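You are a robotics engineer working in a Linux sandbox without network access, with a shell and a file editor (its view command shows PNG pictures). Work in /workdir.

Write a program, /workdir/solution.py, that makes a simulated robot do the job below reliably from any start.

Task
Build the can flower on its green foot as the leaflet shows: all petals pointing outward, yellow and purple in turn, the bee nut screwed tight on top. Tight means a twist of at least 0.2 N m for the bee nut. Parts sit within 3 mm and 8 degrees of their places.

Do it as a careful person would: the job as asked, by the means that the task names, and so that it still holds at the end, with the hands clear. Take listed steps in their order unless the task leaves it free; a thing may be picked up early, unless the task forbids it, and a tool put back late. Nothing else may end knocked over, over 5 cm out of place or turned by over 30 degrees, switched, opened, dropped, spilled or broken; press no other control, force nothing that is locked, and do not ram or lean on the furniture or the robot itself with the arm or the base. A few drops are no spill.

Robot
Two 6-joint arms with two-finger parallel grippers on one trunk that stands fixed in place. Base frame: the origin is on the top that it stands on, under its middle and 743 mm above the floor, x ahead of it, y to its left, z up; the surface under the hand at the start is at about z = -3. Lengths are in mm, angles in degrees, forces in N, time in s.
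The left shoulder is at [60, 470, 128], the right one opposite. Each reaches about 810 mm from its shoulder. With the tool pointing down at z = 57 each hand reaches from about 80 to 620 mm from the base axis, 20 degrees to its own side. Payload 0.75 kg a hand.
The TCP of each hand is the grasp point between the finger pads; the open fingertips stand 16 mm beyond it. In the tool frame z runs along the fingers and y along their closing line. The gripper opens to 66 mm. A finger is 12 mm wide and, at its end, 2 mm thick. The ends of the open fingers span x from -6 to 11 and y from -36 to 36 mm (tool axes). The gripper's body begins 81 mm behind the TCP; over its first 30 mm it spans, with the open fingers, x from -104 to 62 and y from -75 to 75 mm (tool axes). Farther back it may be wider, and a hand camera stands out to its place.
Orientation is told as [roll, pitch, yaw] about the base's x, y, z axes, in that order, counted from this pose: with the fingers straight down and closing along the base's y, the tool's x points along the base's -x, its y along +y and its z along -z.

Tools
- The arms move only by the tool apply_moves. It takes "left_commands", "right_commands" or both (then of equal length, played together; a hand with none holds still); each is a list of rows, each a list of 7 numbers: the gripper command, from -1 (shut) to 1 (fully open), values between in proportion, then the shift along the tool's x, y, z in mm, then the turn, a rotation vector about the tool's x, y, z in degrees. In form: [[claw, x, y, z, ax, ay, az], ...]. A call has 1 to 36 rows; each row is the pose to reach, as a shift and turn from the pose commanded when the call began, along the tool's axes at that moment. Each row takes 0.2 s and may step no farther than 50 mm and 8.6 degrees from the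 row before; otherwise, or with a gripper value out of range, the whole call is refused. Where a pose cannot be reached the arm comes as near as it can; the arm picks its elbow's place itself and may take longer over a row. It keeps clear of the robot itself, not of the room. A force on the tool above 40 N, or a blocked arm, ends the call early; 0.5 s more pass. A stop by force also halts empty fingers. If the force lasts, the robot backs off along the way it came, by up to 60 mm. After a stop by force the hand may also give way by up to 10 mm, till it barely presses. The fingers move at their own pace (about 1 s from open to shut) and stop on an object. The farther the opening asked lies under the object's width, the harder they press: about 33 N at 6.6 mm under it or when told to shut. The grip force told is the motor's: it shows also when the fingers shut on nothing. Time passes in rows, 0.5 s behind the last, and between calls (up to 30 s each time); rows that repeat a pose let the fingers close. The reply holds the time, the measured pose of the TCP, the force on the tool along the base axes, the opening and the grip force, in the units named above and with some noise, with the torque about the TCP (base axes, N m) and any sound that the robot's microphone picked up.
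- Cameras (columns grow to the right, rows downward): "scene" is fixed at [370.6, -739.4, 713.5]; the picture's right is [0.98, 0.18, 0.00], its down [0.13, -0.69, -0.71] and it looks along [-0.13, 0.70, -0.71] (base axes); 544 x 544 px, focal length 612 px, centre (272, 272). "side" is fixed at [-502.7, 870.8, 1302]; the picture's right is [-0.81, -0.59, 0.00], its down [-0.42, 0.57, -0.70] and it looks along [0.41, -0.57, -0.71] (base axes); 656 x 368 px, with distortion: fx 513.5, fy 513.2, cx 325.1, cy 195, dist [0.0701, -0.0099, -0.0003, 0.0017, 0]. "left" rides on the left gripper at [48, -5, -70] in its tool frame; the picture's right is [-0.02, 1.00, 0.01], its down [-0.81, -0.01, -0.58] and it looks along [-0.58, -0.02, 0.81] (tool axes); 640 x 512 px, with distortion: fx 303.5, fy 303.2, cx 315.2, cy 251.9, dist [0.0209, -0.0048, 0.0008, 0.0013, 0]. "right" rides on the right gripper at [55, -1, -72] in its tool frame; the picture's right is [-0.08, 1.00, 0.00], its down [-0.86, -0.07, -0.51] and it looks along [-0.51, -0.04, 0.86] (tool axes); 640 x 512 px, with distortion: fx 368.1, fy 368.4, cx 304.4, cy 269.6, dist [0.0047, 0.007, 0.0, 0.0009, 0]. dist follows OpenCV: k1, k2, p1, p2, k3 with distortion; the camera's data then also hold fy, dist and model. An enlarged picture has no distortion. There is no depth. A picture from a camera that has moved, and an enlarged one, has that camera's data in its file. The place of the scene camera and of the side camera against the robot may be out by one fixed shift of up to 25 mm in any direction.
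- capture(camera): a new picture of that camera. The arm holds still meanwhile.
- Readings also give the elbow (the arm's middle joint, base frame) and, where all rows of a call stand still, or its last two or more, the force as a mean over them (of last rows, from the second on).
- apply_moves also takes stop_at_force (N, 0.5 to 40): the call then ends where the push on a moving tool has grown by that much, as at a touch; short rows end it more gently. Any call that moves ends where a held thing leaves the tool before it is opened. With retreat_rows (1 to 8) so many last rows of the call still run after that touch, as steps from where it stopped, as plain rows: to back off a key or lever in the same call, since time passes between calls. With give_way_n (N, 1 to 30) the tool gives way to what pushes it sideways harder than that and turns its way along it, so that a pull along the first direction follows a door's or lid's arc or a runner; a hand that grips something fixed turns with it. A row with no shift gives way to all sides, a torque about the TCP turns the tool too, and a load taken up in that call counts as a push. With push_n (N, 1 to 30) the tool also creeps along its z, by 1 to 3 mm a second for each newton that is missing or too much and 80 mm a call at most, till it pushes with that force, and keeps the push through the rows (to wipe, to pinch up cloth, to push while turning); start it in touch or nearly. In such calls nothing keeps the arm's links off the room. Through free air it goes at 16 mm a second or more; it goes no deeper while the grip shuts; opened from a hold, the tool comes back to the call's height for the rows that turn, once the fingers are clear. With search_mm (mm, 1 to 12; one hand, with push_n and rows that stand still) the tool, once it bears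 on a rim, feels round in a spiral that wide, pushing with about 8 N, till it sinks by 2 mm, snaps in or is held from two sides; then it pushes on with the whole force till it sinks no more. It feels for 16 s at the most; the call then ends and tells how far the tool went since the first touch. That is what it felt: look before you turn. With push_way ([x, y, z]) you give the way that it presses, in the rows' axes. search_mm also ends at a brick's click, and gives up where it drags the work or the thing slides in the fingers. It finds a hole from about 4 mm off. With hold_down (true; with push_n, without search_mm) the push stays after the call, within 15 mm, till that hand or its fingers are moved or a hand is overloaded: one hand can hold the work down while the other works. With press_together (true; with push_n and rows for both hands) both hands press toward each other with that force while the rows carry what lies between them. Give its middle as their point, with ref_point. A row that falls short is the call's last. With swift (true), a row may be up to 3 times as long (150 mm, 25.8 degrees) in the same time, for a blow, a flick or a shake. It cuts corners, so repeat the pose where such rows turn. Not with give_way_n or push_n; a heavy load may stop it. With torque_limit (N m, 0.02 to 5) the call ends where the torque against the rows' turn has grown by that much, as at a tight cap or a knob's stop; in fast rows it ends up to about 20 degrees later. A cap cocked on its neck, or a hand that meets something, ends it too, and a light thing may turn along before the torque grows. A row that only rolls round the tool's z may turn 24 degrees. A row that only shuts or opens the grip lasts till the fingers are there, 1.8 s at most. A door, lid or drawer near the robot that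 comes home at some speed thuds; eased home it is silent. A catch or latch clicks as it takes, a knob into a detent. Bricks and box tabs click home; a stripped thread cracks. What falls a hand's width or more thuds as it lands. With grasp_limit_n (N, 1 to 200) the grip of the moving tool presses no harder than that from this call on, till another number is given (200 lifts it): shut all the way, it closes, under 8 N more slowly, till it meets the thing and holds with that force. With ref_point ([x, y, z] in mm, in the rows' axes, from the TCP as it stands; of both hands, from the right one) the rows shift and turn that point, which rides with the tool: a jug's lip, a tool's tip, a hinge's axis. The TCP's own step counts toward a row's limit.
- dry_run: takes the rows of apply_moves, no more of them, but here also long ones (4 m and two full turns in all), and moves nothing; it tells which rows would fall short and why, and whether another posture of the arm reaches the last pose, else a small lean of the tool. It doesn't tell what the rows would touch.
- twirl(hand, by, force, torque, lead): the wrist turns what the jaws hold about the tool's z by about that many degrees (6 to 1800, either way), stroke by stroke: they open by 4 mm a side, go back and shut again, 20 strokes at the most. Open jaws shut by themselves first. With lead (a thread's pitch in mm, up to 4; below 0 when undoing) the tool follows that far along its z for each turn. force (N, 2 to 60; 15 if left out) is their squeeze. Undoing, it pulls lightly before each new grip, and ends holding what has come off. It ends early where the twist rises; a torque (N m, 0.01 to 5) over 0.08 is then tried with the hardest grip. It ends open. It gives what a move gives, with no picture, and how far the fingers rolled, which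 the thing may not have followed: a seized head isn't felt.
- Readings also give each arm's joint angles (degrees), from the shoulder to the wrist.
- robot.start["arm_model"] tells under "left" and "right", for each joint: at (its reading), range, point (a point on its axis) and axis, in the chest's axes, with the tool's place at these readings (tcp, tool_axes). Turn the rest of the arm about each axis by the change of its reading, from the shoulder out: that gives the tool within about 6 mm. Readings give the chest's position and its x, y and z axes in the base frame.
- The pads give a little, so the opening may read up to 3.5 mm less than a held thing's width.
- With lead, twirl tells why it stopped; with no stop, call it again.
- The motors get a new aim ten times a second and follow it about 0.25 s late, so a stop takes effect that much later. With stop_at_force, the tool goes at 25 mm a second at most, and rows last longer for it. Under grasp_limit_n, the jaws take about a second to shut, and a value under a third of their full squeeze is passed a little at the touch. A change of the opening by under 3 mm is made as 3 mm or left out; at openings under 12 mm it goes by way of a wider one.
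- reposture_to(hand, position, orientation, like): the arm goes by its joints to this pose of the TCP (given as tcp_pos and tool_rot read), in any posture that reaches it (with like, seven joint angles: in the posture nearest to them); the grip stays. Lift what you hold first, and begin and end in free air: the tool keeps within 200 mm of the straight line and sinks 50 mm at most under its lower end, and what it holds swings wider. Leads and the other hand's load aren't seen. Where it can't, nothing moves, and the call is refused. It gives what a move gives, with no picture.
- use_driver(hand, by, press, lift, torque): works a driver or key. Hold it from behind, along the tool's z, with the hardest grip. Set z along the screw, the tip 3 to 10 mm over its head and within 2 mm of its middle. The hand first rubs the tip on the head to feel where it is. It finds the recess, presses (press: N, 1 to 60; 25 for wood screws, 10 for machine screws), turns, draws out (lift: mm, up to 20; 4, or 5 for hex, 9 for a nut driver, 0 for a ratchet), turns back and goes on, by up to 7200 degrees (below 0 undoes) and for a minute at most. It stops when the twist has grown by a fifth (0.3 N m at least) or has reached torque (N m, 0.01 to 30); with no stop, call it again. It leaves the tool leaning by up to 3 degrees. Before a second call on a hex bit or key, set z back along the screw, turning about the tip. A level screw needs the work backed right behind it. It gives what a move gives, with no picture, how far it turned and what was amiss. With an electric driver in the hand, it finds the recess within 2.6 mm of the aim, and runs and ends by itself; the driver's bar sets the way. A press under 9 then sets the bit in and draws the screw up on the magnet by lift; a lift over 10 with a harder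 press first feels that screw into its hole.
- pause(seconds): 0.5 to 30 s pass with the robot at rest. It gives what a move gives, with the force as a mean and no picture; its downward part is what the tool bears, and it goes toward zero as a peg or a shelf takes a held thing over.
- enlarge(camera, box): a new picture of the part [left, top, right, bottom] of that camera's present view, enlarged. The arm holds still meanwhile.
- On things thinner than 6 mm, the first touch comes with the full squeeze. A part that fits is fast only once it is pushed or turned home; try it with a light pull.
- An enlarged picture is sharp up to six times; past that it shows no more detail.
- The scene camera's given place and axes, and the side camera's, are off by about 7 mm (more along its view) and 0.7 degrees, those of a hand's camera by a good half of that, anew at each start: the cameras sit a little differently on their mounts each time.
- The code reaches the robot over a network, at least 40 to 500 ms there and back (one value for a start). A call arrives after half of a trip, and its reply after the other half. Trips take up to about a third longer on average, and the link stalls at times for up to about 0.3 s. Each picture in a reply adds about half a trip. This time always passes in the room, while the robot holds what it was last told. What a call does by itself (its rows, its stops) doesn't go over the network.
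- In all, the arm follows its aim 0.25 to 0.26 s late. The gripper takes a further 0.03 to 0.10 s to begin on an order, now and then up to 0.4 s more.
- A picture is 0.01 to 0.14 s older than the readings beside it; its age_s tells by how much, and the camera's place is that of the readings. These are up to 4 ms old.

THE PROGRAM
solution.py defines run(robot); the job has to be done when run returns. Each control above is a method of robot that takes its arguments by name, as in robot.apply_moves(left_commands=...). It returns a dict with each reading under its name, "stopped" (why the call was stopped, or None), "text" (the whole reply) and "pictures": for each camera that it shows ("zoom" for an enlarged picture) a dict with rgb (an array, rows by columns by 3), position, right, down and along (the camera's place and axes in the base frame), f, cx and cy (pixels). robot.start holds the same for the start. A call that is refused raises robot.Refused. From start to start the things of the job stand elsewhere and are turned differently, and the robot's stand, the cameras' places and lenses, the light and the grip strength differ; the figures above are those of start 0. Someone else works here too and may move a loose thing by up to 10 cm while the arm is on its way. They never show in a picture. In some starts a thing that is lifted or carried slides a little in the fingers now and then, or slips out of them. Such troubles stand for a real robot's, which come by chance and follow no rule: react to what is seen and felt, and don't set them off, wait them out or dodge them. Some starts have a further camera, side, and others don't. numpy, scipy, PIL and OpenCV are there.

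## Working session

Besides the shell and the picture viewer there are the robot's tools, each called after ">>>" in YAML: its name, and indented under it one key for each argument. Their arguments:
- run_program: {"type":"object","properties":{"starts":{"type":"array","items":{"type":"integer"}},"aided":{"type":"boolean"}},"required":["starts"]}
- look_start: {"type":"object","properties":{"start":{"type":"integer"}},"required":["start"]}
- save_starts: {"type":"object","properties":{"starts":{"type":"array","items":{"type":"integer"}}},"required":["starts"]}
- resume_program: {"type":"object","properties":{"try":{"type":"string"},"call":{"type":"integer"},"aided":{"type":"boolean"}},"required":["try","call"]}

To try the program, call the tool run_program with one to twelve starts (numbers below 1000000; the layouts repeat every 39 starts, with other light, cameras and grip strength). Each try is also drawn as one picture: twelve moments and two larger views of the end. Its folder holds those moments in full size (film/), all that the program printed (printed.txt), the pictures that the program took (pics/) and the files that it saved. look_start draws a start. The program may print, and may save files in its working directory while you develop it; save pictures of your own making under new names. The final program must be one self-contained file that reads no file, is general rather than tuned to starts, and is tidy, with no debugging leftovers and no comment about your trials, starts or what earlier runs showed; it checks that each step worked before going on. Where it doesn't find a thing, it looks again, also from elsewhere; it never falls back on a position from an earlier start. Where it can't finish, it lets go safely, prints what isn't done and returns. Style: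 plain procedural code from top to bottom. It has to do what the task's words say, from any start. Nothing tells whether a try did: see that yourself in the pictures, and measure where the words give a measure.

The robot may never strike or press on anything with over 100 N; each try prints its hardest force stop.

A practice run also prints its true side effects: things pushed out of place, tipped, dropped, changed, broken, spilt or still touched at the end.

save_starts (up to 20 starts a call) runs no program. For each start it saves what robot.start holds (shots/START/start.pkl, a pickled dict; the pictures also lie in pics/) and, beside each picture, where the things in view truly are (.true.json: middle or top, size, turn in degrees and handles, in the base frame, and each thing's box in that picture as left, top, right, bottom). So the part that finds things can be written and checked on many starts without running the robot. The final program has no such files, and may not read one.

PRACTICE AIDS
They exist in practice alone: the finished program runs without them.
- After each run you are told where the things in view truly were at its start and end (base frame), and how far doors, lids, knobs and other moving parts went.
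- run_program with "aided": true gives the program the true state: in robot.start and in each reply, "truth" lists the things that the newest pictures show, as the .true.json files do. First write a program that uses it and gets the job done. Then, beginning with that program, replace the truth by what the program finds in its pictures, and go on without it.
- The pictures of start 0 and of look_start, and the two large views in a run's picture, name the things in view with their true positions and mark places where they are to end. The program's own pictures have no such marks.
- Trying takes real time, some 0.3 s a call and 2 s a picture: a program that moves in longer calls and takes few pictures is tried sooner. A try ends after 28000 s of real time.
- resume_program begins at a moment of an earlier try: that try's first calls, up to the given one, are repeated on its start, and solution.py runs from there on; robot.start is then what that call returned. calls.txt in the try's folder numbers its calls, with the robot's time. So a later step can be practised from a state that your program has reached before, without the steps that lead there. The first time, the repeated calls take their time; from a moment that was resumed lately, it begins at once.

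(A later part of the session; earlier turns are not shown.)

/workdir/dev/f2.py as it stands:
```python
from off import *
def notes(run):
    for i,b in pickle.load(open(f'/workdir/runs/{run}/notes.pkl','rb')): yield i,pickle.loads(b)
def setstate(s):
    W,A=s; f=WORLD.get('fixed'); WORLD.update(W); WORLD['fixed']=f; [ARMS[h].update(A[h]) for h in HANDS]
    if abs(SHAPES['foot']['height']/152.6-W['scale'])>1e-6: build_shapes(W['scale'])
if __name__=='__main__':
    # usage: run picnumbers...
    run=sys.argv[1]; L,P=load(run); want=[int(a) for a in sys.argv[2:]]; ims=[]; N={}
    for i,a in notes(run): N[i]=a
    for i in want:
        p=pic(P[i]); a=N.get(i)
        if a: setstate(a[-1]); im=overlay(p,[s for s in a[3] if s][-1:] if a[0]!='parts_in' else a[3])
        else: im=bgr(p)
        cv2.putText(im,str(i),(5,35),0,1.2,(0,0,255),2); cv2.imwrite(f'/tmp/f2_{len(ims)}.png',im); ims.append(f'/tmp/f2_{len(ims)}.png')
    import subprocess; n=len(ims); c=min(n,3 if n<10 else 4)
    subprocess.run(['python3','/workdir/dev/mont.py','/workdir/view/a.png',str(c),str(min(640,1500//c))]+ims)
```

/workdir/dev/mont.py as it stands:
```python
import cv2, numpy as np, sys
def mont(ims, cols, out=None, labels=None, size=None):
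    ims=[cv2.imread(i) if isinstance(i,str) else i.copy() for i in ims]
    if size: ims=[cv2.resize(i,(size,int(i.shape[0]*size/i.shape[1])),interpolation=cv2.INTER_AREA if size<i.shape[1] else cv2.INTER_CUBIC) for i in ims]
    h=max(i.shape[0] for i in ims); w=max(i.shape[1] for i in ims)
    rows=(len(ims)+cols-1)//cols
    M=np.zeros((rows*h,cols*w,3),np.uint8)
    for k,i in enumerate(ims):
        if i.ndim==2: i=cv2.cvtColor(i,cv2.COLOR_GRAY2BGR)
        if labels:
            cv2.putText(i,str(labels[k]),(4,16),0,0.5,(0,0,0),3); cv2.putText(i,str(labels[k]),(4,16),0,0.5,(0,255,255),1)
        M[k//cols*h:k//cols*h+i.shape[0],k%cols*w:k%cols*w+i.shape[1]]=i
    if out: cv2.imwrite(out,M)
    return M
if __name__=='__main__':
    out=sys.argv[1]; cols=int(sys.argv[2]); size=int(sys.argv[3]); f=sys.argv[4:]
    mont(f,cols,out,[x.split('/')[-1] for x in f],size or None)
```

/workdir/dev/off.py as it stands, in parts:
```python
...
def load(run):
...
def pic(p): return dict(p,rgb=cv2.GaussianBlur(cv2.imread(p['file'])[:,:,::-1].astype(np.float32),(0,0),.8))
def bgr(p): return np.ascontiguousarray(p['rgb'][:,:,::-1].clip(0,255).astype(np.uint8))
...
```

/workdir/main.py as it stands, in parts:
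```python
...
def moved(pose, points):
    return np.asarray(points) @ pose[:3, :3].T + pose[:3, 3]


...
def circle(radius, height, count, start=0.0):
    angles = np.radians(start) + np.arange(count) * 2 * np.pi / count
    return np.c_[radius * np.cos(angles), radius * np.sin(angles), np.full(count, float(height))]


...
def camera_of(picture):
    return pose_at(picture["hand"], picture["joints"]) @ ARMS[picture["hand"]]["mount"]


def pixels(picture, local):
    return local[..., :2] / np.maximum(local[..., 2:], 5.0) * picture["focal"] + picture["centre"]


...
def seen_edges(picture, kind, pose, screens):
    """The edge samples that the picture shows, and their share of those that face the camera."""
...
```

```bash
cd /workdir && for s in 0 29 3 4 5 6; do echo "== $s"; awk '/MOVE bee/{f=1} /SCREW_NUT/{f=0} f' runs/037_start$s/dbg.txt | grep -E "MOVE|look_at|in_hand|SETBACK|STOPPED" | sed -E 's/ [0-9]+s p/ p/; s/ +/ /g' | cut -c1-150; done
```

```text
== 0
[860 p339] MOVE bee brass loose [108. 181. -5.] tilt 0 7.2 l az -120 lean 8 steps 2 
[863 p340] look_at bee True ['0.75/1.00'] [-0.1 -0.4 1.6] [0. 0. 0.]
[871 p341] in_hand True ['0.81/0.69'] gap 24.1 [-0.1 0.5 0.1] [-1.5 -0.1 -0.2]
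[871 p341] MOVE bee brass held [108. 181. -4.] tilt 0 7.0 l az -120 lean 8 steps 2 
[873 p342] in_hand True ['0.85/0.69'] gap 24.1 [-0.1 -0.3 -0. ] [ 1.2 -0.6 0.2]
[878 p342] MOVE bee brass loose [111. 199. -4.] tilt 0 0.0 l az -30 lean -0 steps 1 
[880 p343] look_at bee True ['0.77/1.00'] [ 0.9 0.2 -0. ] [ 0.2 -0.1 0. ]
[889 p344] in_hand True ['0.79/0.67'] gap 24.1 [ 1.2 0.3 -2.6] [-0.8 -0.8 -0. ]
[889 p344] MOVE bee brass held [112. 200. -4.] tilt 0 0.0 l az -30 lean 1 steps 1 
[891 p345] look_at small disc True ['0.80/0.19'] [ 2.9 0. -1.4] [ 0.2 1.3 -0.8]
[893 p346] in_hand True ['0.78/0.66'] gap 24.1 [ 0. -0.1 0.1] [ 0.2 -0.1 0. ]
== 29
[745 p291] MOVE bee brass loose [190. 138. -4.] tilt 0 7.0 l az 0 lean -0 steps 2 
[748 p292] look_at bee True ['0.83/1.00'] [-1.7 -0.2 1. ] [ 0.5 -0. 0. ]
[758 p293] in_hand True ['0.76/0.59'] gap 22.8 [ 0.3 -0.2 -0.1] [ 0.1 -0.9 0. ]
[758 p293] MOVE bee brass held [188. 138. -3.] tilt 0 12.1 l az -0 lean 1 steps 2 
[760 p294] in_hand True ['0.82/0.57'] gap 22.8 [-0.1 -0. 0.2] [-0.2 -0. -0. ]
[764 p294] MOVE bee brass loose [229. -22. -4.] tilt 0 1.0 r az -15 lean -0 steps 1 
[767 p295] look_at bee True ['0.77/1.00'] [0.9 0.1 1.4] [-0.1 0.1 -0. ]
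[777 p296] in_hand True ['0.82/0.56'] gap 22.6 [-0.3 -0.1 0.8] [ 0.5 -1. 0. ]
[777 p296] MOVE bee brass held [230. -22. -3.] tilt 0 0.0 r az -15 lean 1 steps 1 
[779 p297] look_at small disc True ['0.96/0.18'] [ 0.3 -0.1 0.1] [0.1 0.2 0. ]
[781 p298] in_hand True ['0.85/0.60'] gap 22.6 [0. 0.1 0. ] [-0.6 -0. -0. ]
== 3
[851 p367] MOVE bee brass loose [467. 200. 1.] tilt 0 0.0 l az 75 lean -0 steps 1 
[854 p368] look_at bee True ['0.72/1.00'] [-0.5 0.4 2.1] [-0.1 -0. -0. ]
[861 p369] in_hand True ['0.76/0.70'] gap 24.8 [-0.1 0.1 -0.8] [-0.1 -1.3 0. ]
[861 p369] MOVE bee brass held [466. 200. 3.] tilt 0 0.0 l az 75 lean 1 steps 1 
[863 p370] look_at small disc True ['0.86/0.17'] [-0.1 -0.3 -0.1] [ 0.5 -0.8 0.3]
[865 p371] in_hand True ['0.80/0.69'] gap 24.8 [-0.6 -0.1 1.6] [0.4 0.5 0. ]
== 4
[833 p315] MOVE bee brass loose [ 59. 85. -10.] tilt 0 7.2 l az 30 lean 16 steps 2 
[835 p316] look_at bee True ['0.84/1.00'] [-0.5 0.8 2. ] [ 0.2 0. -0. ]
[850 p317] in_hand True ['0.68/0.73', '0.84/0.87'] gap 24.0 [-0.4 0.1 -1.9] [-0.4 -5.3 -0.2]
[850 p317] MOVE bee brass held [58. 86. -8.] tilt 0 7.9 l az 30 lean 21 steps 2 
[852 p318] in_hand True [None, '0.72/0.93'] gap 24.0 [ 2.6 -0. -6.9] [1.2 7.3 0.5]
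[855 p318] STOPPED apply_moves stopped in row 5 (left hand): the force on the tool passed its limit at 40 N (the readings are from after the stop); th
[855 p318] STEP-SETBACK stopped in row 5 (left hand): the force on the tool passed its limit at 40 N (the readings are from after the stop); the comma
[855 p318] STEP-SETBACK there is no way to get a bee to its place
[857 p319] in_hand True ['0.62/0.87', '0.78/0.76'] gap 24.0 [-1.4 -0.1 4.7] [-1.1 -0.7 -0.3]
[861 p319] MOVE bee brass loose [108. 75. -4.] tilt 14 7.2 r az 45 lean 8 steps 2 
[864 p320] look_at bee True ['0.62/1.00', '0.64/1.00', '0.80/1.00'] [-1.2 -1.5 -6.4] [-6.1 12.7 0. ]
[878 p321] in_hand True ['0.78/0.67'] gap 24.0 [-0.4 0.1 -1.3] [ 0.3 -0.9 0.1]
[878 p321] MOVE bee brass held [107. 74. -10.] tilt 0 7.1 r az 45 lean 9 steps 2 
[878 p321] STEP-SETBACK there is no free way
[878 p321] MOVE bee brass held [107. 74. -10.] tilt 0 9.6 r az 45 lean 9 steps 2 
[878 p321] STEP-SETBACK there is no free way
[878 p321] MOVE bee brass held [107. 74. -10.] tilt 0 10.0 r az 45 lean 9 steps 2 
[880 p322] in_hand True ['0.76/0.66'] gap 24.0 [-0.2 -0.1 0.9] [0.3 0.5 0.1]
[885 p322] MOVE bee brass loose [149. 81. -8.] tilt 0 1.8 l az 30 lean -0 steps 1 
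[888 p323] look_at bee True ['0.64/1.00', '0.71/1.00', '0.60/1.00'] [ 0.3 2.2 -1.4] [ 0. 0.2 -0. ]
[900 p324] in_hand True ['0.83/0.60'] gap 24.0 [ 0.3 0. -1.9] [-0.2 -0.7 0. ]
[900 p324] MOVE bee brass held [149. 83. -10.] tilt 0 0.0 l az 30 lean 0 steps 1 
[902 p325] look_at small disc True ['0.92/0.21'] [-0. 0.2 0. ] [ 0.1 -0.1 1. ]
[904 p326] in_hand True ['0.81/0.60'] gap 24.0 [0. 0. 0.1] [-0.1 0.2 -0. ]
== 5
[785 p335] MOVE bee brass loose [279. 109. -2.] tilt 0 8.0 l az 75 lean 25 steps 2 
[787 p336] look_at bee True ['0.93/1.00'] [-0.3 0.2 1.2] [0. 0. 0.]
[799 p337] in_hand True [None, '0.94/0.72'] gap 24.1 [0.3 0.4 0.2] [-0.9 0.4 -0.4]
[799 p337] MOVE bee brass held [278. 109. -1.] tilt 0 7.4 l az 75 lean 25 steps 2 
[801 p338] in_hand True [None, '1.00/0.77'] gap 24.1 [-0.1 -0.3 0.2] [1.3 0.2 0.6]
[805 p338] MOVE bee brass loose [392. 160. -2.] tilt 1 0.4 l az 0 lean -0 steps 1 
[807 p339] look_at bee True ['0.84/1.00'] [-0.7 0.6 -0.1] [0.1 0.5 0. ]
[816 p340] in_hand True ['0.82/0.62'] gap 23.8 [-0.5 0.3 0.1] [ 0.1 -0.5 0. ]
[816 p340] MOVE bee brass held [391. 161. -2.] tilt 0 0.3 l az 0 lean 0 steps 1 
[818 p341] look_at small disc True ['0.97/0.16'] [-0.1 -0.2 -0. ] [-0.3 0.1 -0. ]
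[820 p342] in_hand True ['0.85/0.68'] gap 23.8 [ 0.1 -0. -0.2] [0.2 0.2 0. ]
== 6
[271 p188] MOVE bee brass loose [359. 80. -3.] tilt 0 0.0 l az 15 lean -0 steps 1 
[273 p189] look_at bee True ['0.71/1.00', '0.72/1.00', '0.71/1.00'] [-0.2 -0.7 1.2] [ 0.3 -0.2 0. ]
[283 p190] in_hand True ['0.75/0.66', '0.85/0.68'] gap 24.6 [ 0. -0.1 -0.1] [-0. -0.8 -0. ]
[285 p191] in_hand True ['0.80/0.67'] gap 24.6 [ 0. -0. -0.1] [ 0.3 -0.1 0. ]
[290 p191] MOVE leaves green loose [456. 71. -3.] tilt 0 0.6 l az 30 lean 25 steps 1 
[292 p192] look_at leaves True ['0.81/1.00'] [-0.3 -0.7 -0.2] [-0. 0. 0.]
[301 p193] in_hand True ['0.77/0.68'] gap 14.6 [-0.1 0. 0.3] [-0.2 0. 0.3]
[301 p193] MOVE leaves green held [456. 71. -3.] tilt 0 0.0 l az 30 lean 25 steps 1 
[303 p194] look_at foot True ['0.92/0.89'] [ 0.6 0.6 -0.5] [-0. 0. 0.]
[305 p195] in_hand True ['0.79/0.68'] gap 14.6 [-0.1 0.1 0.2] [-0.1 0.2 -0.1]
[316 p196] look_at leaves True ['0.78/0.82'] [-0.4 0.4 0. ] [-0. -0. -2.]
[316 p196] MOVE bead green loose [ 216. -302. -3.] tilt 0 0.1 r az 0 lean 8 steps 1 
[319 p197] look_at bead True ['0.95/1.00'] [-0.3 -0.9 0.4] [0.1 0. 0. ]
[331 p198] in_hand True ['0.87/0.82'] gap 16.7 [ 0.4 -0.3 -0.1] [ 0.2 -0.2 0. ]
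[331 p198] MOVE bead green held [ 216. -303. -2.] tilt 0 0.0 r az -0 lean 9 steps 1 
[333 p199] look_at foot True ['0.87/0.75'] [-1.1 2.2 0. ] [-0. -0. 0.]
[335 p200] in_hand True ['0.82/0.80'] gap 16.7 [-0.1 0. 0.2] [-0.1 0. -0. ]
[345 p201] look_at bead True ['0.95/0.74'] [ 0.4 -0.8 0. ] [0. 0. 0.]
[345 p201] MOVE small petal teal loose [295. 118. 6.] tilt 0 4.0 l az 0 lean -0 steps 1 
[348 p202] look_at small petal True ['0.83/1.00'] [-0.1 -0. 0.5] [ 0.3 -0.3 0. ]
[359 p203] in_hand True ['0.85/0.45'] gap 10.5 [-0.3 0.1 -0.1] [-1.5 -0.1 0.5]
[361 p204] in_hand True ['0.89/0.46'] gap 10.5 [-0.1 0. 0.2] [-0. -0.1 -0. ]
[365 p204] MOVE large disc wood loose [311. 329. -3.] tilt 0 0.0 l az 0 lean -0 steps 1 
[367 p205] look_at large disc True ['0.90/0.95'] [ 0. -0.3 -0.1] [-0. -0. -0.]
[381 p206] in_hand True ['0.90/0.72'] gap 18.6 [ 0.1 0. -0.4] [-0.2 0.2 -0.1]
[381 p206] MOVE large disc wood held [311. 328. -3.] tilt 0 0.0 l az -0 lean -0 steps 1 
[383 p207] look_at foot True ['0.96/0.51'] [ 1.1 -2.7 0.2] [ 0. 0. -0.]
[385 p208] in_hand True ['0.92/0.72'] gap 18.6 [ 0. -0. 0.] [0.1 0. 0. ]
[399 p209] look_at large disc True ['0.92/0.83'] [-0.5 -0.4 -0.1] [0. 0.3 0. ]
[399 p209] MOVE large petal yellow loose [ 241. -285. 8.] tilt 174 16.7 r az 90 lean 126 steps 2 
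[402 p210] look_at large petal True ['0.79/1.00'] [ 0.4 -1.7 0.2] [ 0.2 -0.1 -0.7]
[414 p211] in_hand True ['0.74/0.79', '0.76/0.79'] gap 6.8 [ 0.3 -0.1 0.2] [ 1.2 0.2 -0.2]
[414 p211] MOVE large petal yellow held [ 241. -287. 8.] tilt 175 13.2 r az 90 lean 126 steps 2 
[416 p212] in_hand True ['0.74/0.77', '0.78/0.79'] gap 6.8 [-0.2 -0.1 1. ] [ 0.8 -0.3 0.3]
[420 p212] MOVE large petal yellow loose [ 254. -141. 10.] tilt 90 3.9 r az 45 lean 45 steps 1 2
[422 p213] look_at large petal True [None, None, '0.89/1.00'] [ 0.4 1.4 -5.9] [-1.6 -3.9 -0.4]
[435 p214] in_hand True [None, '0.71/0.37'] gap 10.3 [-3.1 1.2 2.3] [-9.1 16.8 -3.8]
[435 p214] MOVE large petal yellow held [ 254. -140. 4.] tilt 90 0.0 r az 47 lean 25 steps 1 2
[437 p215] look_at large disc True ['0.86/0.73'] [-0.1 2.4 -0.5] [-0.2 -0.2 -0. ]
[439 p216] in_hand True ['0.86/0.37'] gap 10.3 [-0.1 0. 0.4] [-0. 0.4 0. ]
[452 p218] in_hand True ['0.68/0.37', '0.78/0.34'] gap 10.3 [ 0.5 -0.3 -0.2] [1.9 2.6 0.6]
[457 p219] look_at large petal True ['0.83/1.00'] [1.7 1.3 0. ] [-0.1 0.2 -0.5]
[457 p219] MOVE large petal purple loose [175. 50. 7.] tilt 23 0.2 l az -180 lean -0 steps 1 3
[460 p220] look_at large petal True ['0.93/1.00'] [ 0.3 -0.7 0.1] [-0.3 -0.1 0. ]
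[467 p221] in_hand True ['0.94/0.57'] gap 10.5 [ 0.2 -0.1 -0.4] [ 0.5 -0. -0.1]
[467 p221] MOVE large petal purple held [175. 49. 7.] tilt 22 0.0 l az 180 lean 0 steps 1 3
[469 p222] look_at large disc True ['0.93/0.83'] [ 0.6 -1.7 0.1] [-0.3 -0.2 -2.5]
[471 p223] in_hand True ['0.94/0.57'] gap 10.5 [-0. 0. 0.] [-0.2 -0. -0. ]
[480 p225] in_hand True ['0.93/0.57'] gap 10.5 [-0. 0. 0.] [ 0. -0. -0.]
[484 p226] look_at large petal True ['0.92/0.94'] [-0.2 -1.7 -0.4] [ 0.2 2.4 -0.1]
[484 p226] MOVE large petal purple loose [ 156. -143. 7.] tilt 23 0.0 l az -180 lean -0 steps 1 1
[486 p227] look_at large petal True ['0.87/1.00'] [-0.3 -0.3 0.7] [0.4 0.1 0.2]
[500 p228] in_hand True ['0.93/0.58'] gap 10.5 [-1.5 0.1 -1.9] [-0.9 0.1 0.4]
[500 p228] MOVE large petal purple held [ 156. -143. 8.] tilt 23 0.1 l az -179 lean 0 steps 1 1
[502 p229] look_at large disc True ['1.00/0.23'] [-0.2 -0.2 0.2] [-0.1 -2.6 2.8]
[504 p230] in_hand True ['0.91/0.58'] gap 10.5 [-0. -0. -0.1] [ 0.2 -0.2 0. ]
[510 p232] in_hand True ['0.94/0.55'] gap 10.5 [-0. -0. 0.1] [0.2 0. 0. ]
[514 p233] look_at large petal True ['0.96/0.93'] [-0.1 0.4 -0.7] [-1.2 1.4 0.1]
[514 p233] MOVE large petal yellow loose [ 304. -227. 14.] tilt 1 0.0 r az -180 lean -0 steps 1 4
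[517 p234] look_at large petal True ['0.85/1.00'] [-0.3 -0.6 0.8] [-0.7 -0.1 -0. ]
[526 p235] in_hand True ['0.94/0.56'] gap 10.5 [-0.2 -0.1 0.1] [-0.6 -0.4 0.6]
[526 p235] MOVE large petal yellow held [ 304. -227. 14.] tilt 1 0.0 r az -179 lean 0 steps 1 4
[528 p236] look_at large disc True ['0.82/0.66'] [ 0.6 2.4 -0.3] [-1.9 1. 0.1]
[530 p237] in_hand True ['0.93/0.55'] gap 10.5 [ 0.1 -0. -0.1] [-0.1 -0. 0.1]
[542 p239] in_hand True ['0.95/0.53'] gap 10.5 [ 0.1 -0.1 -0.1] [0.4 0.7 0. ]
[546 p240] look_at large petal True ['0.95/0.94'] [-0.5 0.3 -0.7] [-0.5 0.5 -0.3]
[546 p240] MOVE large petal yellow loose [ 122. -250. 7.] tilt 23 0.3 r az 0 lean -8 steps 1 0
[548 p241] look_at large petal True ['0.85/1.00'] [ 0.1 -1.1 -0.2] [-0.1 -0.1 -0.1]
[558 p242] in_hand True ['0.91/0.40'] gap 10.5 [-0.4 -0.2 0.1] [ 0.5 -0.2 0.2]
[558 p242] MOVE large petal yellow held [ 123. -251. 7.] tilt 23 0.1 r az 0 lean -8 steps 1 0
[560 p243] look_at large disc True ['0.91/0.22'] [0.3 0.9 0.7] [ 2.4 3.5 -0.4]
[562 p244] in_hand True ['0.88/0.40'] gap 10.5 [ 0.1 0. -0.1] [-0. 0. 0.1]
[574 p245] STEP-SETBACK the arm does not settle
[574 p245] MOVE large petal yellow held [ 123. -251. 7.] tilt 23 2.5 r az 0 lean -8 steps 1 0
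[576 p246] look_at large disc True ['0.84/0.58'] [ 0.7 -0.2 -0.4] [-0.2 -0.6 -0.1]
[578 p247] in_hand True ['0.88/0.40'] gap 10.5 [ 0. 0. -0.] [ 0. 0. -0.]
[584 p249] in_hand True ['0.93/0.17'] gap 10.5 [ 0.2 0.1 -0.3] [-0.5 0.2 0.2]
[588 p250] look_at large petal True ['0.84/0.98'] [0.5 1.3 0.3] [-0.3 -0.2 0.3]
[588 p250] MOVE large petal purple loose [ 377. -297. 7.] tilt 23 0.0 r az 0 lean -0 steps 1 5
[590 p251] look_at large petal True ['0.82/1.00'] [-0.2 -0.3 0.7] [-0.2 -0.2 -0.2]
[601 p252] in_hand True ['0.83/0.41'] gap 10.5 [ 0.1 -0.2 -0. ] [ 0.6 -0. 0.3]
[601 p252] MOVE large petal purple held [ 377. -298. 8.] tilt 22 0.0 r az 0 lean -0 steps 1 5
[603 p253] look_at large disc True ['0.91/0.50'] [-0.2 -0.2 -0.3] [-0. 0.3 1.8]
[605 p254] in_hand True ['0.78/0.41'] gap 10.5 [-0.1 -0. 0.1] [ 0.1 -0.1 -0. ]
[615 p256] in_hand True ['0.77/0.36'] gap 10.5 [ 0.1 0.1 -0.2] [-0.4 0.1 -0. ]
[620 p257] look_at large petal True ['0.85/0.88'] [-0.3 -0.8 -0.6] [ 0.1 -1. -0.1]
[623 p258] look_at large disc True ['0.80/0.52'] [-0.6 -1.8 -0.2] [ 0.3 0.3 -0.3]
[625 p259] look_at large petal True ['0.83/1.00'] [-0.1 0.3 0. ] [-0.1 -1. 0. ]
[627 p260] look_at large petal True ['0.87/0.96'] [0.4 0.3 0.5] [-0.1 -0.3 -2.7]
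[629 p261] look_at large petal True ['0.93/0.98'] [0.4 0.1 0.8] [ 0.2 -0.3 1.9]
[631 p262] look_at large petal True ['0.89/1.00'] [0.5 0.3 0.4] [-0. -0.6 -1.4]
[633 p263] look_at large petal True ['0.89/0.95'] [0.4 0.3 0.4] [ 0.5 -0.2 0.4]
[633 p263] MOVE spacer white loose [149. -21. -2.] tilt 0 0.0 l az 60 lean -0 steps 1 
[635 p264] look_at spacer True ['0.95/1.00'] [-0.1 0.1 -0.1] [-0. 0.1 0. ]
[648 p265] in_hand True ['0.87/0.75'] gap 18.6 [ 0.6 -0. -0.7] [ 0.2 0.2 -0. ]
[648 p265] MOVE spacer white held [149. -21. -2.] tilt 0 0.0 l az 60 lean -0 steps 1 
[650 p266] look_at large disc True ['0.92/0.48'] [0.9 0. 0.5] [-0.1 -0. -0.2]
[652 p267] in_hand True ['0.83/0.75'] gap 18.6 [-0. 0. -0.] [-0. -0.1 0. ]
[661 p268] look_at spacer True ['0.97/0.78'] [-0.5 0.2 0. ] [0. 0. 0.]
[663 p269] look_at large disc True ['0.99/0.26'] [-1. 0.2 -0.5] [0.3 0.1 0.2]
[665 p270] look_at large petal True ['0.82/1.00'] [0. 0.3 0. ] [-0.3 -0.9 0.1]
[667 p271] look_at large petal True ['0.90/0.96'] [ 0.1 -0. 0.5] [ 0.1 -0.2 -2.7]
[669 p272] look_at large petal True ['0.94/1.00'] [0.3 0. 1.1] [-0.4 -0.3 0.3]
[671 p273] look_at large petal True ['0.94/0.98'] [ 0.2 -0.4 0.8] [ 0.4 -0.1 2. ]
[673 p274] look_at large petal True ['0.87/1.00'] [0.6 0.4 0.3] [-0.4 -0.8 -1.3]
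[675 p275] look_at large petal True ['0.82/0.95'] [0.5 0.1 0.3] [ 0.8 -0.3 0.4]
[675 p275] MOVE small disc wood loose [ 378. -154. -3.] tilt 0 0.1 r az 0 lean -8 steps 1 
[678 p276] look_at small disc True ['0.94/1.00'] [-0.2 -0.5 0.5] [ 0. -0. -0.]
[689 p277] in_hand True ['0.93/0.69'] gap 18.6 [-0.1 -0.2 -0.5] [ 0.2 -0.2 -0.2]
[689 p277] MOVE small disc wood held [ 378. -155. -3.] tilt 0 0.0 r az -0 lean -7 steps 1 
[691 p278] look_at large disc True ['0.81/0.37'] [ 1.2 1.9 -0.1] [-0.4 -0.4 0.1]
[693 p279] in_hand True ['0.87/0.69'] gap 18.6 [ 0. -0. -0.] [-0. 0.1 -0. ]
[704 p280] look_at small disc True ['0.93/0.85'] [-0.9 -0.2 0.3] [-0.2 -0. -0.1]
[704 p280] MOVE small petal teal loose [361. 145. 7.] tilt 26 0.2 l az 0 lean -8 steps 1 4
[707 p281] look_at small petal True ['0.78/1.00'] [-0. 0.3 0.1] [ 0.6 -0.1 -0. ]
[714 p282] in_hand True ['0.96/0.42'] gap 10.5 [-0.3 0.1 -0.1] [-1. -0.2 -0.6]
[714 p282] MOVE small petal teal held [361. 145. 7.] tilt 26 0.0 l az -1 lean -8 steps 1 4
[716 p283] look_at small disc True ['0.94/0.89'] [-0.5 -2.1 0.1] [0.4 0.2 0.2]
[718 p284] in_hand True ['0.96/0.42'] gap 10.5 [-0. 0. 0.] [ 0. 0. -0.]
[725 p286] in_hand True ['0.95/0.29'] gap 10.5 [ 0.1 -0. -0.2] [ 0.1 0.2 -0.1]
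[729 p287] look_at small petal True ['0.83/0.92'] [-0.3 0.2 0.7] [0.1 0. 0.1]
[729 p287] MOVE small petal teal loose [249. 181. 6.] tilt 0 0.0 l az 0 lean -0 steps 1 0
[731 p288] look_at small petal True ['0.85/1.00'] [-0.3 -0.1 0.6] [-0.2 -0.2 0.1]
[740 p289] in_hand True ['0.90/0.43'] gap 10.5 [-0.8 0.1 0.6] [-0.7 -0.5 0.5]
[740 p289] MOVE small petal teal held [249. 181. 7.] tilt 0 0.0 l az 1 lean 0 steps 1 0
[742 p290] look_at small disc True ['0.91/0.72'] [0.6 0.8 0.1] [ 0.2 -0.1 -2. ]
[744 p291] in_hand True ['0.94/0.45'] gap 10.5 [ 0.1 -0. -0.1] [0.1 0.2 0.1]
[757 p293] in_hand True ['0.96/0.38'] gap 10.5 [-0.1 0. 0.2] [ 0.1 -0.1 0. ]
[761 p294] look_at small petal True ['0.88/0.94'] [ 0.4 -0.3 0.4] [-0.1 -0.3 0.2]
[761 p294] MOVE small petal teal loose [311. 196. 6.] tilt 0 0.0 l az 0 lean -0 steps 1 3
[763 p295] look_at small petal True ['0.80/1.00'] [-0.3 -0.1 0.5] [ 0.5 -0.4 0. ]
[771 p296] in_hand True ['0.88/0.43'] gap 10.5 [-0.3 -0. 0.2] [ 0.5 -0.2 -0.2]
[771 p296] MOVE small petal teal held [311. 196. 7.] tilt 0 0.0 l az 0 lean 1 steps 1 3
[773 p297] look_at small disc True ['0.94/0.67'] [-0.4 0.1 0.1] [ 0.1 0.1 -1.1]
[775 p298] in_hand True ['0.92/0.43'] gap 10.5 [-0.1 0. 0.1] [ 0. -0.1 0. ]
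[781 p300] in_hand True ['0.92/0.36'] gap 10.5 [ 0. -0. 0.] [0.1 0.2 0. ]
[785 p301] look_at small petal True ['0.92/0.94'] [-0.5 0.4 0.5] [ 0. -0.4 -0. ]
[785 p301] MOVE small petal teal loose [140. 216. 7.] tilt 0 0.2 l az 0 lean -8 steps 1 5
[787 p302] look_at small petal True ['0.88/1.00'] [0.3 0.1 0.3] [-0.3 -0.3 -0.1]
[799 p303] in_hand True ['0.93/0.42'] gap 10.5 [0.1 0.3 0. ] [-2.7 0.1 0.3]
[799 p303] MOVE small petal teal held [141. 217. 7.] tilt 0 0.0 l az 0 lean -8 steps 1 5
[801 p304] look_at small disc True ['0.90/0.72'] [0.5 0.1 0.2] [-0.2 -0. -1. ]
[803 p305] in_hand True ['0.95/0.42'] gap 10.5 [ 0.1 -0. -0.1] [ 0. 0. -0.]
[813 p307] in_hand True ['0.91/0.26'] gap 10.5 [-0.5 0. 0.7] [ 0.4 -0.3 -0. ]
[817 p308] look_at small petal True ['0.89/0.91'] [0.1 0. 0.2] [ 0.3 -0.1 0. ]
[817 p308] MOVE small petal teal loose [412. 320. 8.] tilt 26 0.0 l az 0 lean -0 steps 1 1
[819 p309] look_at small petal True ['0.88/1.00'] [ 0.2 -0. -0.9] [0.1 0.4 0.2]
[829 p310] in_hand True ['0.86/0.46'] gap 10.5 [-0. 0. 0.4] [ 0.2 -0. 1.3]
[829 p310] MOVE small petal teal held [412. 320. 7.] tilt 26 0.0 l az 1 lean -0 steps 1 1
[831 p311] look_at small disc True ['0.92/0.62'] [-0.4 0.5 -0.1] [0. 0. 0.]
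[833 p312] in_hand True ['0.87/0.45'] gap 10.5 [-0.1 0. 0.1] [ 0.1 -0.1 0.1]
[840 p314] in_hand True ['0.91/0.32'] gap 10.5 [-0.2 -0.1 0.3] [ 0.3 -0.2 -0.1]
[844 p315] look_at small petal True ['0.87/0.94'] [ 0. -0.7 0.2] [ 0.2 -0.4 -0.3]
[844 p315] MOVE small petal teal loose [590. 204. 6.] tilt 0 5.7 l az 45 lean 35 steps 1 2
[846 p316] look_at small petal True ['0.87/1.00'] [ 0.2 -0.9 -0.6] [ 0.2 0.4 -0.1]
[855 p316] STEP-SETBACK the small petal is not held well
[857 p316] STEP-SETBACK the small petal has slipped out of the fingers
[886 p341] MOVE small petal teal loose [575. 212. 15.] tilt 99 9.2 l az -60 lean 45 steps 1 2
[888 p342] look_at small petal True [None, None, '0.83/1.00'] [ 6. 2.1 -12.2] [11. -3.9 -8.2]
[888 p342] STEP-SETBACK the small petal has shifted
[888 p342] MOVE small petal teal loose [581. 214. 2.] tilt 90 19.6 l az -75 lean 42 steps 1 2
[890 p343] look_at small petal True ['0.80/1.00'] [-0.2 0.1 0.1] [-0.3 0.4 0.3]
[905 p344] in_hand True ['0.96/0.39'] gap 10.3 [-1. 0.1 -0.5] [-1.2 -1.4 -0.5]
[905 p344] MOVE small petal teal held [581. 214. 3.] tilt 90 4.0 l az -75 lean 44 steps 1 2
[907 p345] look_at small disc True ['0.91/0.58'] [-0.5 -0.9 -0.5] [-0. 0. -0.5]
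[909 p346] in_hand True ['0.80/0.39'] gap 10.3 [ 0.1 0. -0. ] [0.3 0.2 0.1]
[923 p348] in_hand True ['0.79/0.33'] gap 10.3 [-0.6 0.2 0.9] [-0.2 -0.4 -0.5]
[927 p349] look_at small petal True ['0.82/0.91'] [-0.3 -0. 0.1] [ 0.6 -0.3 0.5]
[929 p350] look_at small disc True ['0.94/0.56'] [0.2 0.1 0.1] [-0.1 -0. 0.8]
[931 p351] look_at small petal True ['0.75/1.00'] [-0.1 -0.3 1.1] [0.9 1.3 0.3]
[933 p352] look_at small petal True ['0.84/1.00'] [ 0.2 -0.2 1. ] [ 0.7 0.7 -0.3]
[935 p353] look_at small petal True ['0.84/1.00'] [ 0.5 -0. 0.6] [-0.6 -0.3 0.1]
[937 p354] look_at small petal True ['0.87/1.00'] [ 0.4 -0.1 0.9] [-0.1 0.3 0.8]
[939 p355] look_at small petal True ['0.86/0.96'] [0.4 0. 0.6] [-0.3 -0.3 1.9]
[939 p355] MOVE dome orange loose [450. 172. -3.] tilt 0 0.0 l az 30 lean -0 steps 1 
[941 p356] look_at dome True ['0.84/1.00'] [ 0.3 -0.6 -0. ] [-0. -0. 0.]
[951 p357] in_hand True ['0.78/0.83'] gap 26.2 [-0.3 0.2 0. ] [-0.6 -0.1 -0. ]
[951 p357] MOVE dome orange held [451. 171. -3.] tilt 0 0.0 l az 30 lean 0 steps 1 
[953 p358] look_at small disc True ['0.93/0.50'] [0.7 0.4 0.2] [-0.1 0.2 0.8]
[955 p359] in_hand True ['0.77/0.84'] gap 26.2 [ 0. -0. -0.1] [ 0.3 -0.1 0. ]
[963 p360] look_at dome True ['0.82/0.88'] [-0.1 -0.5 -0.2] [ 0. -0. 0.]
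[963 p360] MOVE bee brass loose [151. 158. -1.] tilt 0 0.0 l az 0 lean -0 steps 1 
[965 p361] look_at bee True ['0.71/1.00', '0.78/1.00', '0.80/1.00'] [-0.1 0.2 -0.1] [0.2 0.1 0. ]
[974 p362] in_hand True ['0.79/0.60'] gap 24.6 [ 0.2 -0.1 -0.5] [-0.1 -0.9 -0. ]
[974 p362] MOVE bee brass held [151. 159. -1.] tilt 0 0.0 l az -0 lean 1 steps 1 
[976 p363] look_at small disc True ['0.97/0.17'] [-0.2 -0.1 0. ] [ 0.2 -0.2 0. ]
[978 p364] in_hand True ['0.81/0.66'] gap 24.6 [-0. 0. 0.1] [0. 0.4 0. ]
```

```bash
cd /workdir && for s in 037_start0 037_start2 036_start22 037_start5 037_start6; do echo "== $s"; awk '/MOVE leaves/{f=1} /MOVE bead/{f=0} /MOVE large/{f=0} f' runs/$s/dbg.txt | grep -E "MOVE|look_at|in_hand|SETBACK|STOPPED|push" | sed -E 's/ [0-9]+s p/ p/; s/ +/ /g' | cut -c1-130 | head -34; done
```

```text
== 037_start0
[201 p165] MOVE leaves green loose [413. -21. -5.] tilt 0 0.1 r az 0 lean -8 steps 1 
[204 p166] look_at leaves True ['0.77/1.00'] [-2.5 0.8 -0.7] [-0. 0. 0.4]
[214 p167] in_hand True ['0.75/0.76', '0.75/0.76'] gap 14.3 [ 0.5 -0.2 -0.2] [-0.1 0.1 0.2]
[214 p167] MOVE leaves green held [411. -20. -6.] tilt 0 0.0 r az 0 lean -8 steps 1 
[216 p168] look_at foot True ['0.96/0.90'] [-2.2 0.9 1. ] [ 0. 0. -0.]
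[218 p169] in_hand True ['0.75/0.76', '0.75/0.76'] gap 14.3 [-0. 0. 0.3] [-0.3 -0. 0.1]
[225 p169] dip push 13.7 [-0.3 1. 4.7]
[226 p169] dip push 6.2 [-0.3 1. 6.2]
[227 p169] STEP-SETBACK the leaves did not go in
[227 p169] MOVE leaves green held [411. -20. -6.] tilt 0 0.0 r az 0 lean -8 steps 1 
[229 p170] look_at foot True ['0.87/0.90'] [-0.4 -0.2 -0.2] [-0. -0. 0.]
[231 p171] in_hand True ['0.71/0.76', '0.72/0.76'] gap 14.3 [-0. -0. -0.1] [ 0.1 0.2 -0. ]
[235 p171] dip push 10.6 [ 0. -0.1 4.6]
[236 p171] dip push 6.1 [-0.1 -0.1 6. ]
[237 p171] STEP-SETBACK the leaves did not go in
[237 p171] MOVE leaves green held [411. -20. -6.] tilt 0 0.0 r az 0 lean -8 steps 1 
[239 p172] look_at foot True ['0.90/0.90'] [-0.7 -0.3 0. ] [-0. -0. 0.]
[241 p173] in_hand True ['0.73/0.76', '0.73/0.76'] gap 14.3 [ 0.1 -0. -0. ] [ 0.2 0.4 -0.1]
[243 p173] dip push 11.6 [ 0.6 -0.3 3.6]
[244 p173] dip push 5.1 [ 0.7 -0.2 5.1]
[245 p173] STEP-SETBACK the leaves did not go in
[245 p173] MOVE leaves green held [411. -20. -6.] tilt 0 0.0 r az 0 lean -8 steps 1 
[247 p174] look_at foot True ['0.94/0.89'] [-0.4 -1. -0.4] [-0. -0. 0.]
[249 p175] in_hand True ['0.74/0.76', '0.78/0.76'] gap 14.3 [ 0. 0. -0.1] [ 0. 0.4 -0.1]
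[251 p175] dip push 12.2 [-0.4 0.6 3.9]
[252 p175] dip push 5.4 [0.1 0.7 2.6]
[253 p175] push [0.1 0.5 1.3] [0.1, 0.4, 4.2]
[257 p176] look_at leaves True ['0.83/0.79'] [0. 0.1 0.6] [ 0. -0. -0.4]
== 037_start2
[225 p158] MOVE leaves green loose [145. 62. -1.] tilt 0 0.0 l az 0 lean -0 steps 1 
[227 p159] look_at leaves True ['0.82/1.00'] [-0.1 0.2 -0.2] [-0.1 -0. 0. ]
[234 p160] in_hand True ['0.82/0.73'] gap 14.2 [ 0.4 0.1 -0. ] [ 0.3 -0. 0.1]
[234 p160] MOVE leaves green held [144. 63. -2.] tilt 0 0.0 l az -0 lean 0 steps 1 
[236 p161] look_at foot True ['0.92/0.76'] [ 1.3 -1.1 0.6] [ 0. -0. -0.]
[238 p162] in_hand True ['0.77/0.73'] gap 14.2 [ 0. 0. -0.1] [-0.2 -0.1 0. ]
[242 p162] dip push 10.4 [ 0.2 -0.2 3.6]
[243 p162] dip push 5.1 [ 0.2 -0.1 5. ]
[244 p162] STEP-SETBACK the leaves did not go in
[244 p162] MOVE leaves green held [144. 63. -2.] tilt 0 0.0 l az -0 lean 0 steps 1 
[246 p163] look_at foot True ['0.91/0.76'] [-1.4 1.1 -0.4] [-0. 0. 0.]
[248 p164] in_hand True ['0.78/0.73'] gap 14.2 [0.1 0. 0. ] [-0.1 0.5 0.1]
[252 p164] dip push 11.0 [-0.1 -0.1 -0.4]
[253 p164] push [ 0.3 -0.4 0.2] [-0.1, -0.5, 3.5]
[257 p165] look_at leaves True ['0.82/0.80'] [ 0.6 0.6 -0.4] [-0. -0. 1.1]
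== 036_start22
[252 p160] MOVE leaves green loose [430. 28. 1.] tilt 0 0.1 l az -165 lean -8 steps 1 
[254 p161] look_at leaves True ['0.77/1.00'] [-0.6 0.6 -0.5] [ 0.1 -0. 0. ]
[261 p162] in_hand True ['0.73/0.72', '0.74/0.72'] gap 14.2 [-0.6 -0.3 -0.9] [-0.2 -0.8 0.3]
[261 p162] MOVE leaves green held [429. 28. 0.] tilt 0 0.0 l az -165 lean -7 steps 1 
[263 p163] look_at foot True ['0.86/0.65'] [0.9 0.6 0. ] [-0. -0. -0.]
[265 p164] in_hand True ['0.76/0.72'] gap 14.2 [-0.1 0. 0. ] [ 0.3 -0.1 -0.1]
[270 p164] dip push 10.9 [-0.1 0.2 2.5]
[271 p164] dip push 4.0 [-0.1 0.2 4. ]
[272 p164] STEP-SETBACK the leaves did not go in
[272 p164] MOVE leaves green held [429. 28. 0.] tilt 0 0.0 l az -165 lean -7 steps 1 
[274 p165] look_at foot True ['0.92/0.72'] [-0. 0.1 0. ] [0. 0. 0.]
[276 p166] in_hand True ['0.71/0.72', '0.72/0.72'] gap 14.2 [-0.1 -0. 0.1] [-0. -0.6 0.1]
[278 p166] dip push 12.3 [-0.6 0.1 2.3]
[279 p166] dip push 3.8 [-0.6 -0.1 2.3]
[280 p166] push [-0.5 -0.5 1.7] [0.4, -0.6, 3.7]
[284 p167] look_at leaves True ['0.80/0.77'] [-0.3 0.4 -0.7] [ 0. -0. 2.3]
== 037_start5
[235 p196] MOVE leaves green loose [438. -54. -2.] tilt 0 0.0 r az -180 lean -0 steps 1 
[237 p197] look_at leaves True ['0.81/1.00'] [-0.5 0.2 -0.7] [0. 0. 0.]
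[249 p198] in_hand True ['0.79/0.69'] gap 14.3 [ 0. -0.1 0.3] [ 0. -0.4 -0. ]
[249 p198] MOVE leaves green held [437. -54. -3.] tilt 0 0.0 r az 180 lean 0 steps 1 
[251 p199] look_at foot True ['0.93/0.89'] [-0.8 1.6 0.2] [-0. -0. 0.]
[253 p200] in_hand True ['0.71/0.70', '0.71/0.70'] gap 14.3 [-0. 0.1 -0.1] [-1.9 -0.1 -0.1]
[258 p200] dip push 11.9 [0. 0.2 1.5]
[259 p200] dip push 3.0 [0.1 0.3 1.7]
[260 p200] push [ 0.1 -0.4 -2.5] [-3.0, -6.1, 0.8]
[264 p201] look_at leaves True ['0.76/0.80'] [-0.1 -0.4 -0.3] [-0. 0. 0.2]
== 037_start6
[290 p191] MOVE leaves green loose [456. 71. -3.] tilt 0 0.6 l az 30 lean 25 steps 1 
[292 p192] look_at leaves True ['0.81/1.00'] [-0.3 -0.7 -0.2] [-0. 0. 0.]
[301 p193] in_hand True ['0.77/0.68'] gap 14.6 [-0.1 0. 0.3] [-0.2 0. 0.3]
[301 p193] MOVE leaves green held [456. 71. -3.] tilt 0 0.0 l az 30 lean 25 steps 1 
[303 p194] look_at foot True ['0.92/0.89'] [ 0.6 0.6 -0.5] [-0. 0. 0.]
[305 p195] in_hand True ['0.79/0.68'] gap 14.6 [-0.1 0.1 0.2] [-0.1 0.2 -0.1]
[310 p195] dip push 10.6 [0.3 0.1 1.6]
[311 p195] dip push 3.1 [ 0.2 -0.2 0.9]
[312 p195] push [-0.5 -0.7 0.6] [0.6, -0.4, 3.5]
[316 p196] look_at leaves True ['0.78/0.82'] [-0.4 0.4 0. ] [-0. -0. -2.]
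```

```bash
cd /workdir/dev && cat off.py | head -40 && cat > i5.py <<'EOF'
from f2 import *
import subprocess
ims=[]
for arg in sys.argv[2:]:
    if 'start' in arg:
        run=arg; L,P=load(run); N=dict(notes(run)); continue
    i=int(arg); p=pic(P[i]); a=N[i]; setstate(a[-1]); s=sorted([s for s in a[3] if s],key=lambda s:s['score'])[-1]
    c=pixels(p,moved(s['local'],[0,0,6.])); r=int(float(sys.argv[1])*p['focal']/s['local'][2,3]); k=460/(2*r)
    M=np.array([[k,0,230-k*c[0]],[0,k,230-k*c[1]]]); im=cv2.warpAffine(bgr(p),M,(460,460),flags=cv2.INTER_CUBIC)
    e,_=seen_edges(p,s['kind'],camera_of(p)@s['local'],[]); u=pixels(p,moved(s['local'],e[:,:3]))@M[:,:2].T+M[:,2]
    for q in u[::2]: cv2.circle(im,(int(q[0]),int(q[1])),1,(0,0,255),-1)
    f=f'/tmp/{run.split("start")[1]}_{i}.png'; cv2.imwrite(f,im); ims.append(f)
subprocess.run(['python3','/workdir/dev/mont.py','/workdir/view/a.png','3','460']+ims)
EOF
export OMP_NUM_THREADS=1; python3 i5.py 14 037_start0 166 169 176 037_start2 162 037_start6 195 037_start5 200
```

```text
import sys,pickle,glob,time; sys.path.insert(0,'/workdir')
import main as M
from main import *
from mont import mont
np.set_printoptions(precision=2,suppress=True,linewidth=200)
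def load(run):
    L=pickle.load(open(f'/workdir/runs/{run}/log.pkl','rb')); k=run.split('start')[1]
    L0=L[0][2] if 'left' in L[0][2].get('pictures',{}) else pickle.load(open('/workdir/runs/017_start22/log.pkl','rb'))[0][2]
    class Rb: start=dict(L0)
    import json
    Rb.start['pictures']={h:dict(json.load(open(f'/workdir/runs/{run}/pics/000_{h}.json')),rgb=np.zeros((512,640,3))) for h in HANDS} if 'pictures' not in L0 else {h:dict(p,rgb=np.zeros((512,640,3))) for h,p in L0['pictures'].items()}
    set_up_arms(Rb); build_shapes(.965); WORLD.update(table=-4,parts=[],fixed=robot_cloud())
    fs=[f for f in sorted(glob.glob(f'/workdir/runs/{run}/pics/*.png'),key=lambda f:int(f.split('/')[-1].split('_')[0])) if '/000_' not in f]
    out=[]
    if 'left' not in L[0][2].get('pictures',{}) and L[0][2].get('pictures'): fs=fs[len(fs)-sum('npic' in e[2] for e in L):]
    for n,k,d,c in L:
        if 'left_tcp_pos' in d: last=d
        if 'npic' in d and len(out)<len(fs):
            p=list(d['pictures'].values())[0]; h=k['camera']
            out.append(dict(size=np.array([640,512]),file=fs[len(out)],hand=h,joints=d['q'].get(h),gap=last.get(h+'_finger_gap'),focal=p['f'],centre=np.array([p['cx'],p['cy']])-.5,truth=d.get('truth'),t=last['t'],tag=p.get('tag'),box=k.get('box')))
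    return L,out
def pic(p): return dict(p,rgb=cv2.GaussianBlur(cv2.imread(p['file'])[:,:,::-1].astype(np.float32),(0,0),.8))
def bgr(p): return np.ascontiguousarray(p['rgb'][:,:,::-1].clip(0,255).astype(np.uint8))
def overlay(p,S,im=None):
    im=bgr(p) if im is None else im
    for side in (-1,1):
        rim=FINGERTIP+[0,side*p['gap']/2,0]+np.array([[-7.5,.56*side,-8],[-5.1,0,0],[5.1,0,0],[8.05,.56*side,-8]])
        cv2.polylines(im,[np.round(16*pixels(p,moved(inv(ARMS[p['hand']]['mount']),rim))).astype(np.int32)],False,(255,255,0),1,cv2.LINE_AA,4)
    for i,s in enumerate(S):
        if 'local' not in s: continue
        E,_=seen_edges(p,s['kind'],camera_of(p)@s['local'],screens_in(p,np.full(3,9999.),ARMS[p['hand']]['load'] if ARMS[p['hand']]['load'] and ARMS[p['hand']]['load']['kind']==s['kind'] else None)); uv,n=drawn_edges(p,s['local'],E); d,f=nearest_edges(p,uv,n,2.5)
        for u,o in zip(uv,f&(abs(d)<1)): cv2.circle(im,tuple(np.round(u*16).astype(int)),26,(0,255,0) if o else (0,0,255),-1,cv2.LINE_AA,4)
        cv2.putText(im,'%s %.2f'%(s['kind'],s['score']),(5,500-36*i),0,1.2,(255,0,0),2)
    return im
```

View /workdir/view/a.png

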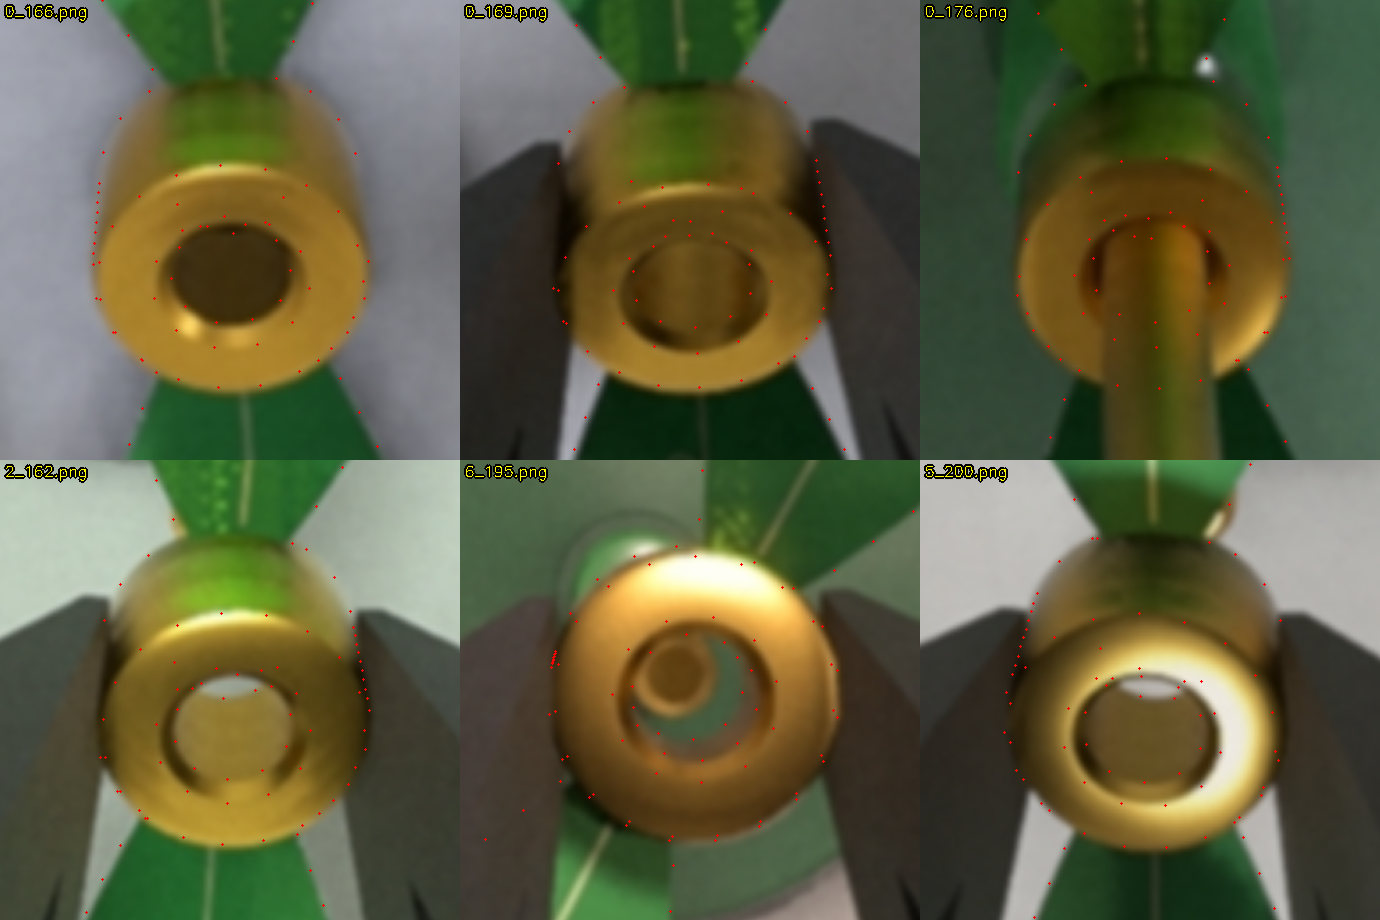

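```bash
cd /workdir/dev && sed -e 's/\[0,0,6\.\]/[0,0,SHAPES["foot"]["height"]-4]/; s/s\[.local.\]\[2,3\]/moved(s["local"],[0,0,145.])[2]/; s/u\[::2\]/u/; s/,1,(0,0,255)/,2,(0,0,255)/' i5.py > i6.py; export OMP_NUM_THREADS=1; python3 i6.py 10 037_start0 168 170 172 174 037_start2 161 163
```

```text
(no output)
```

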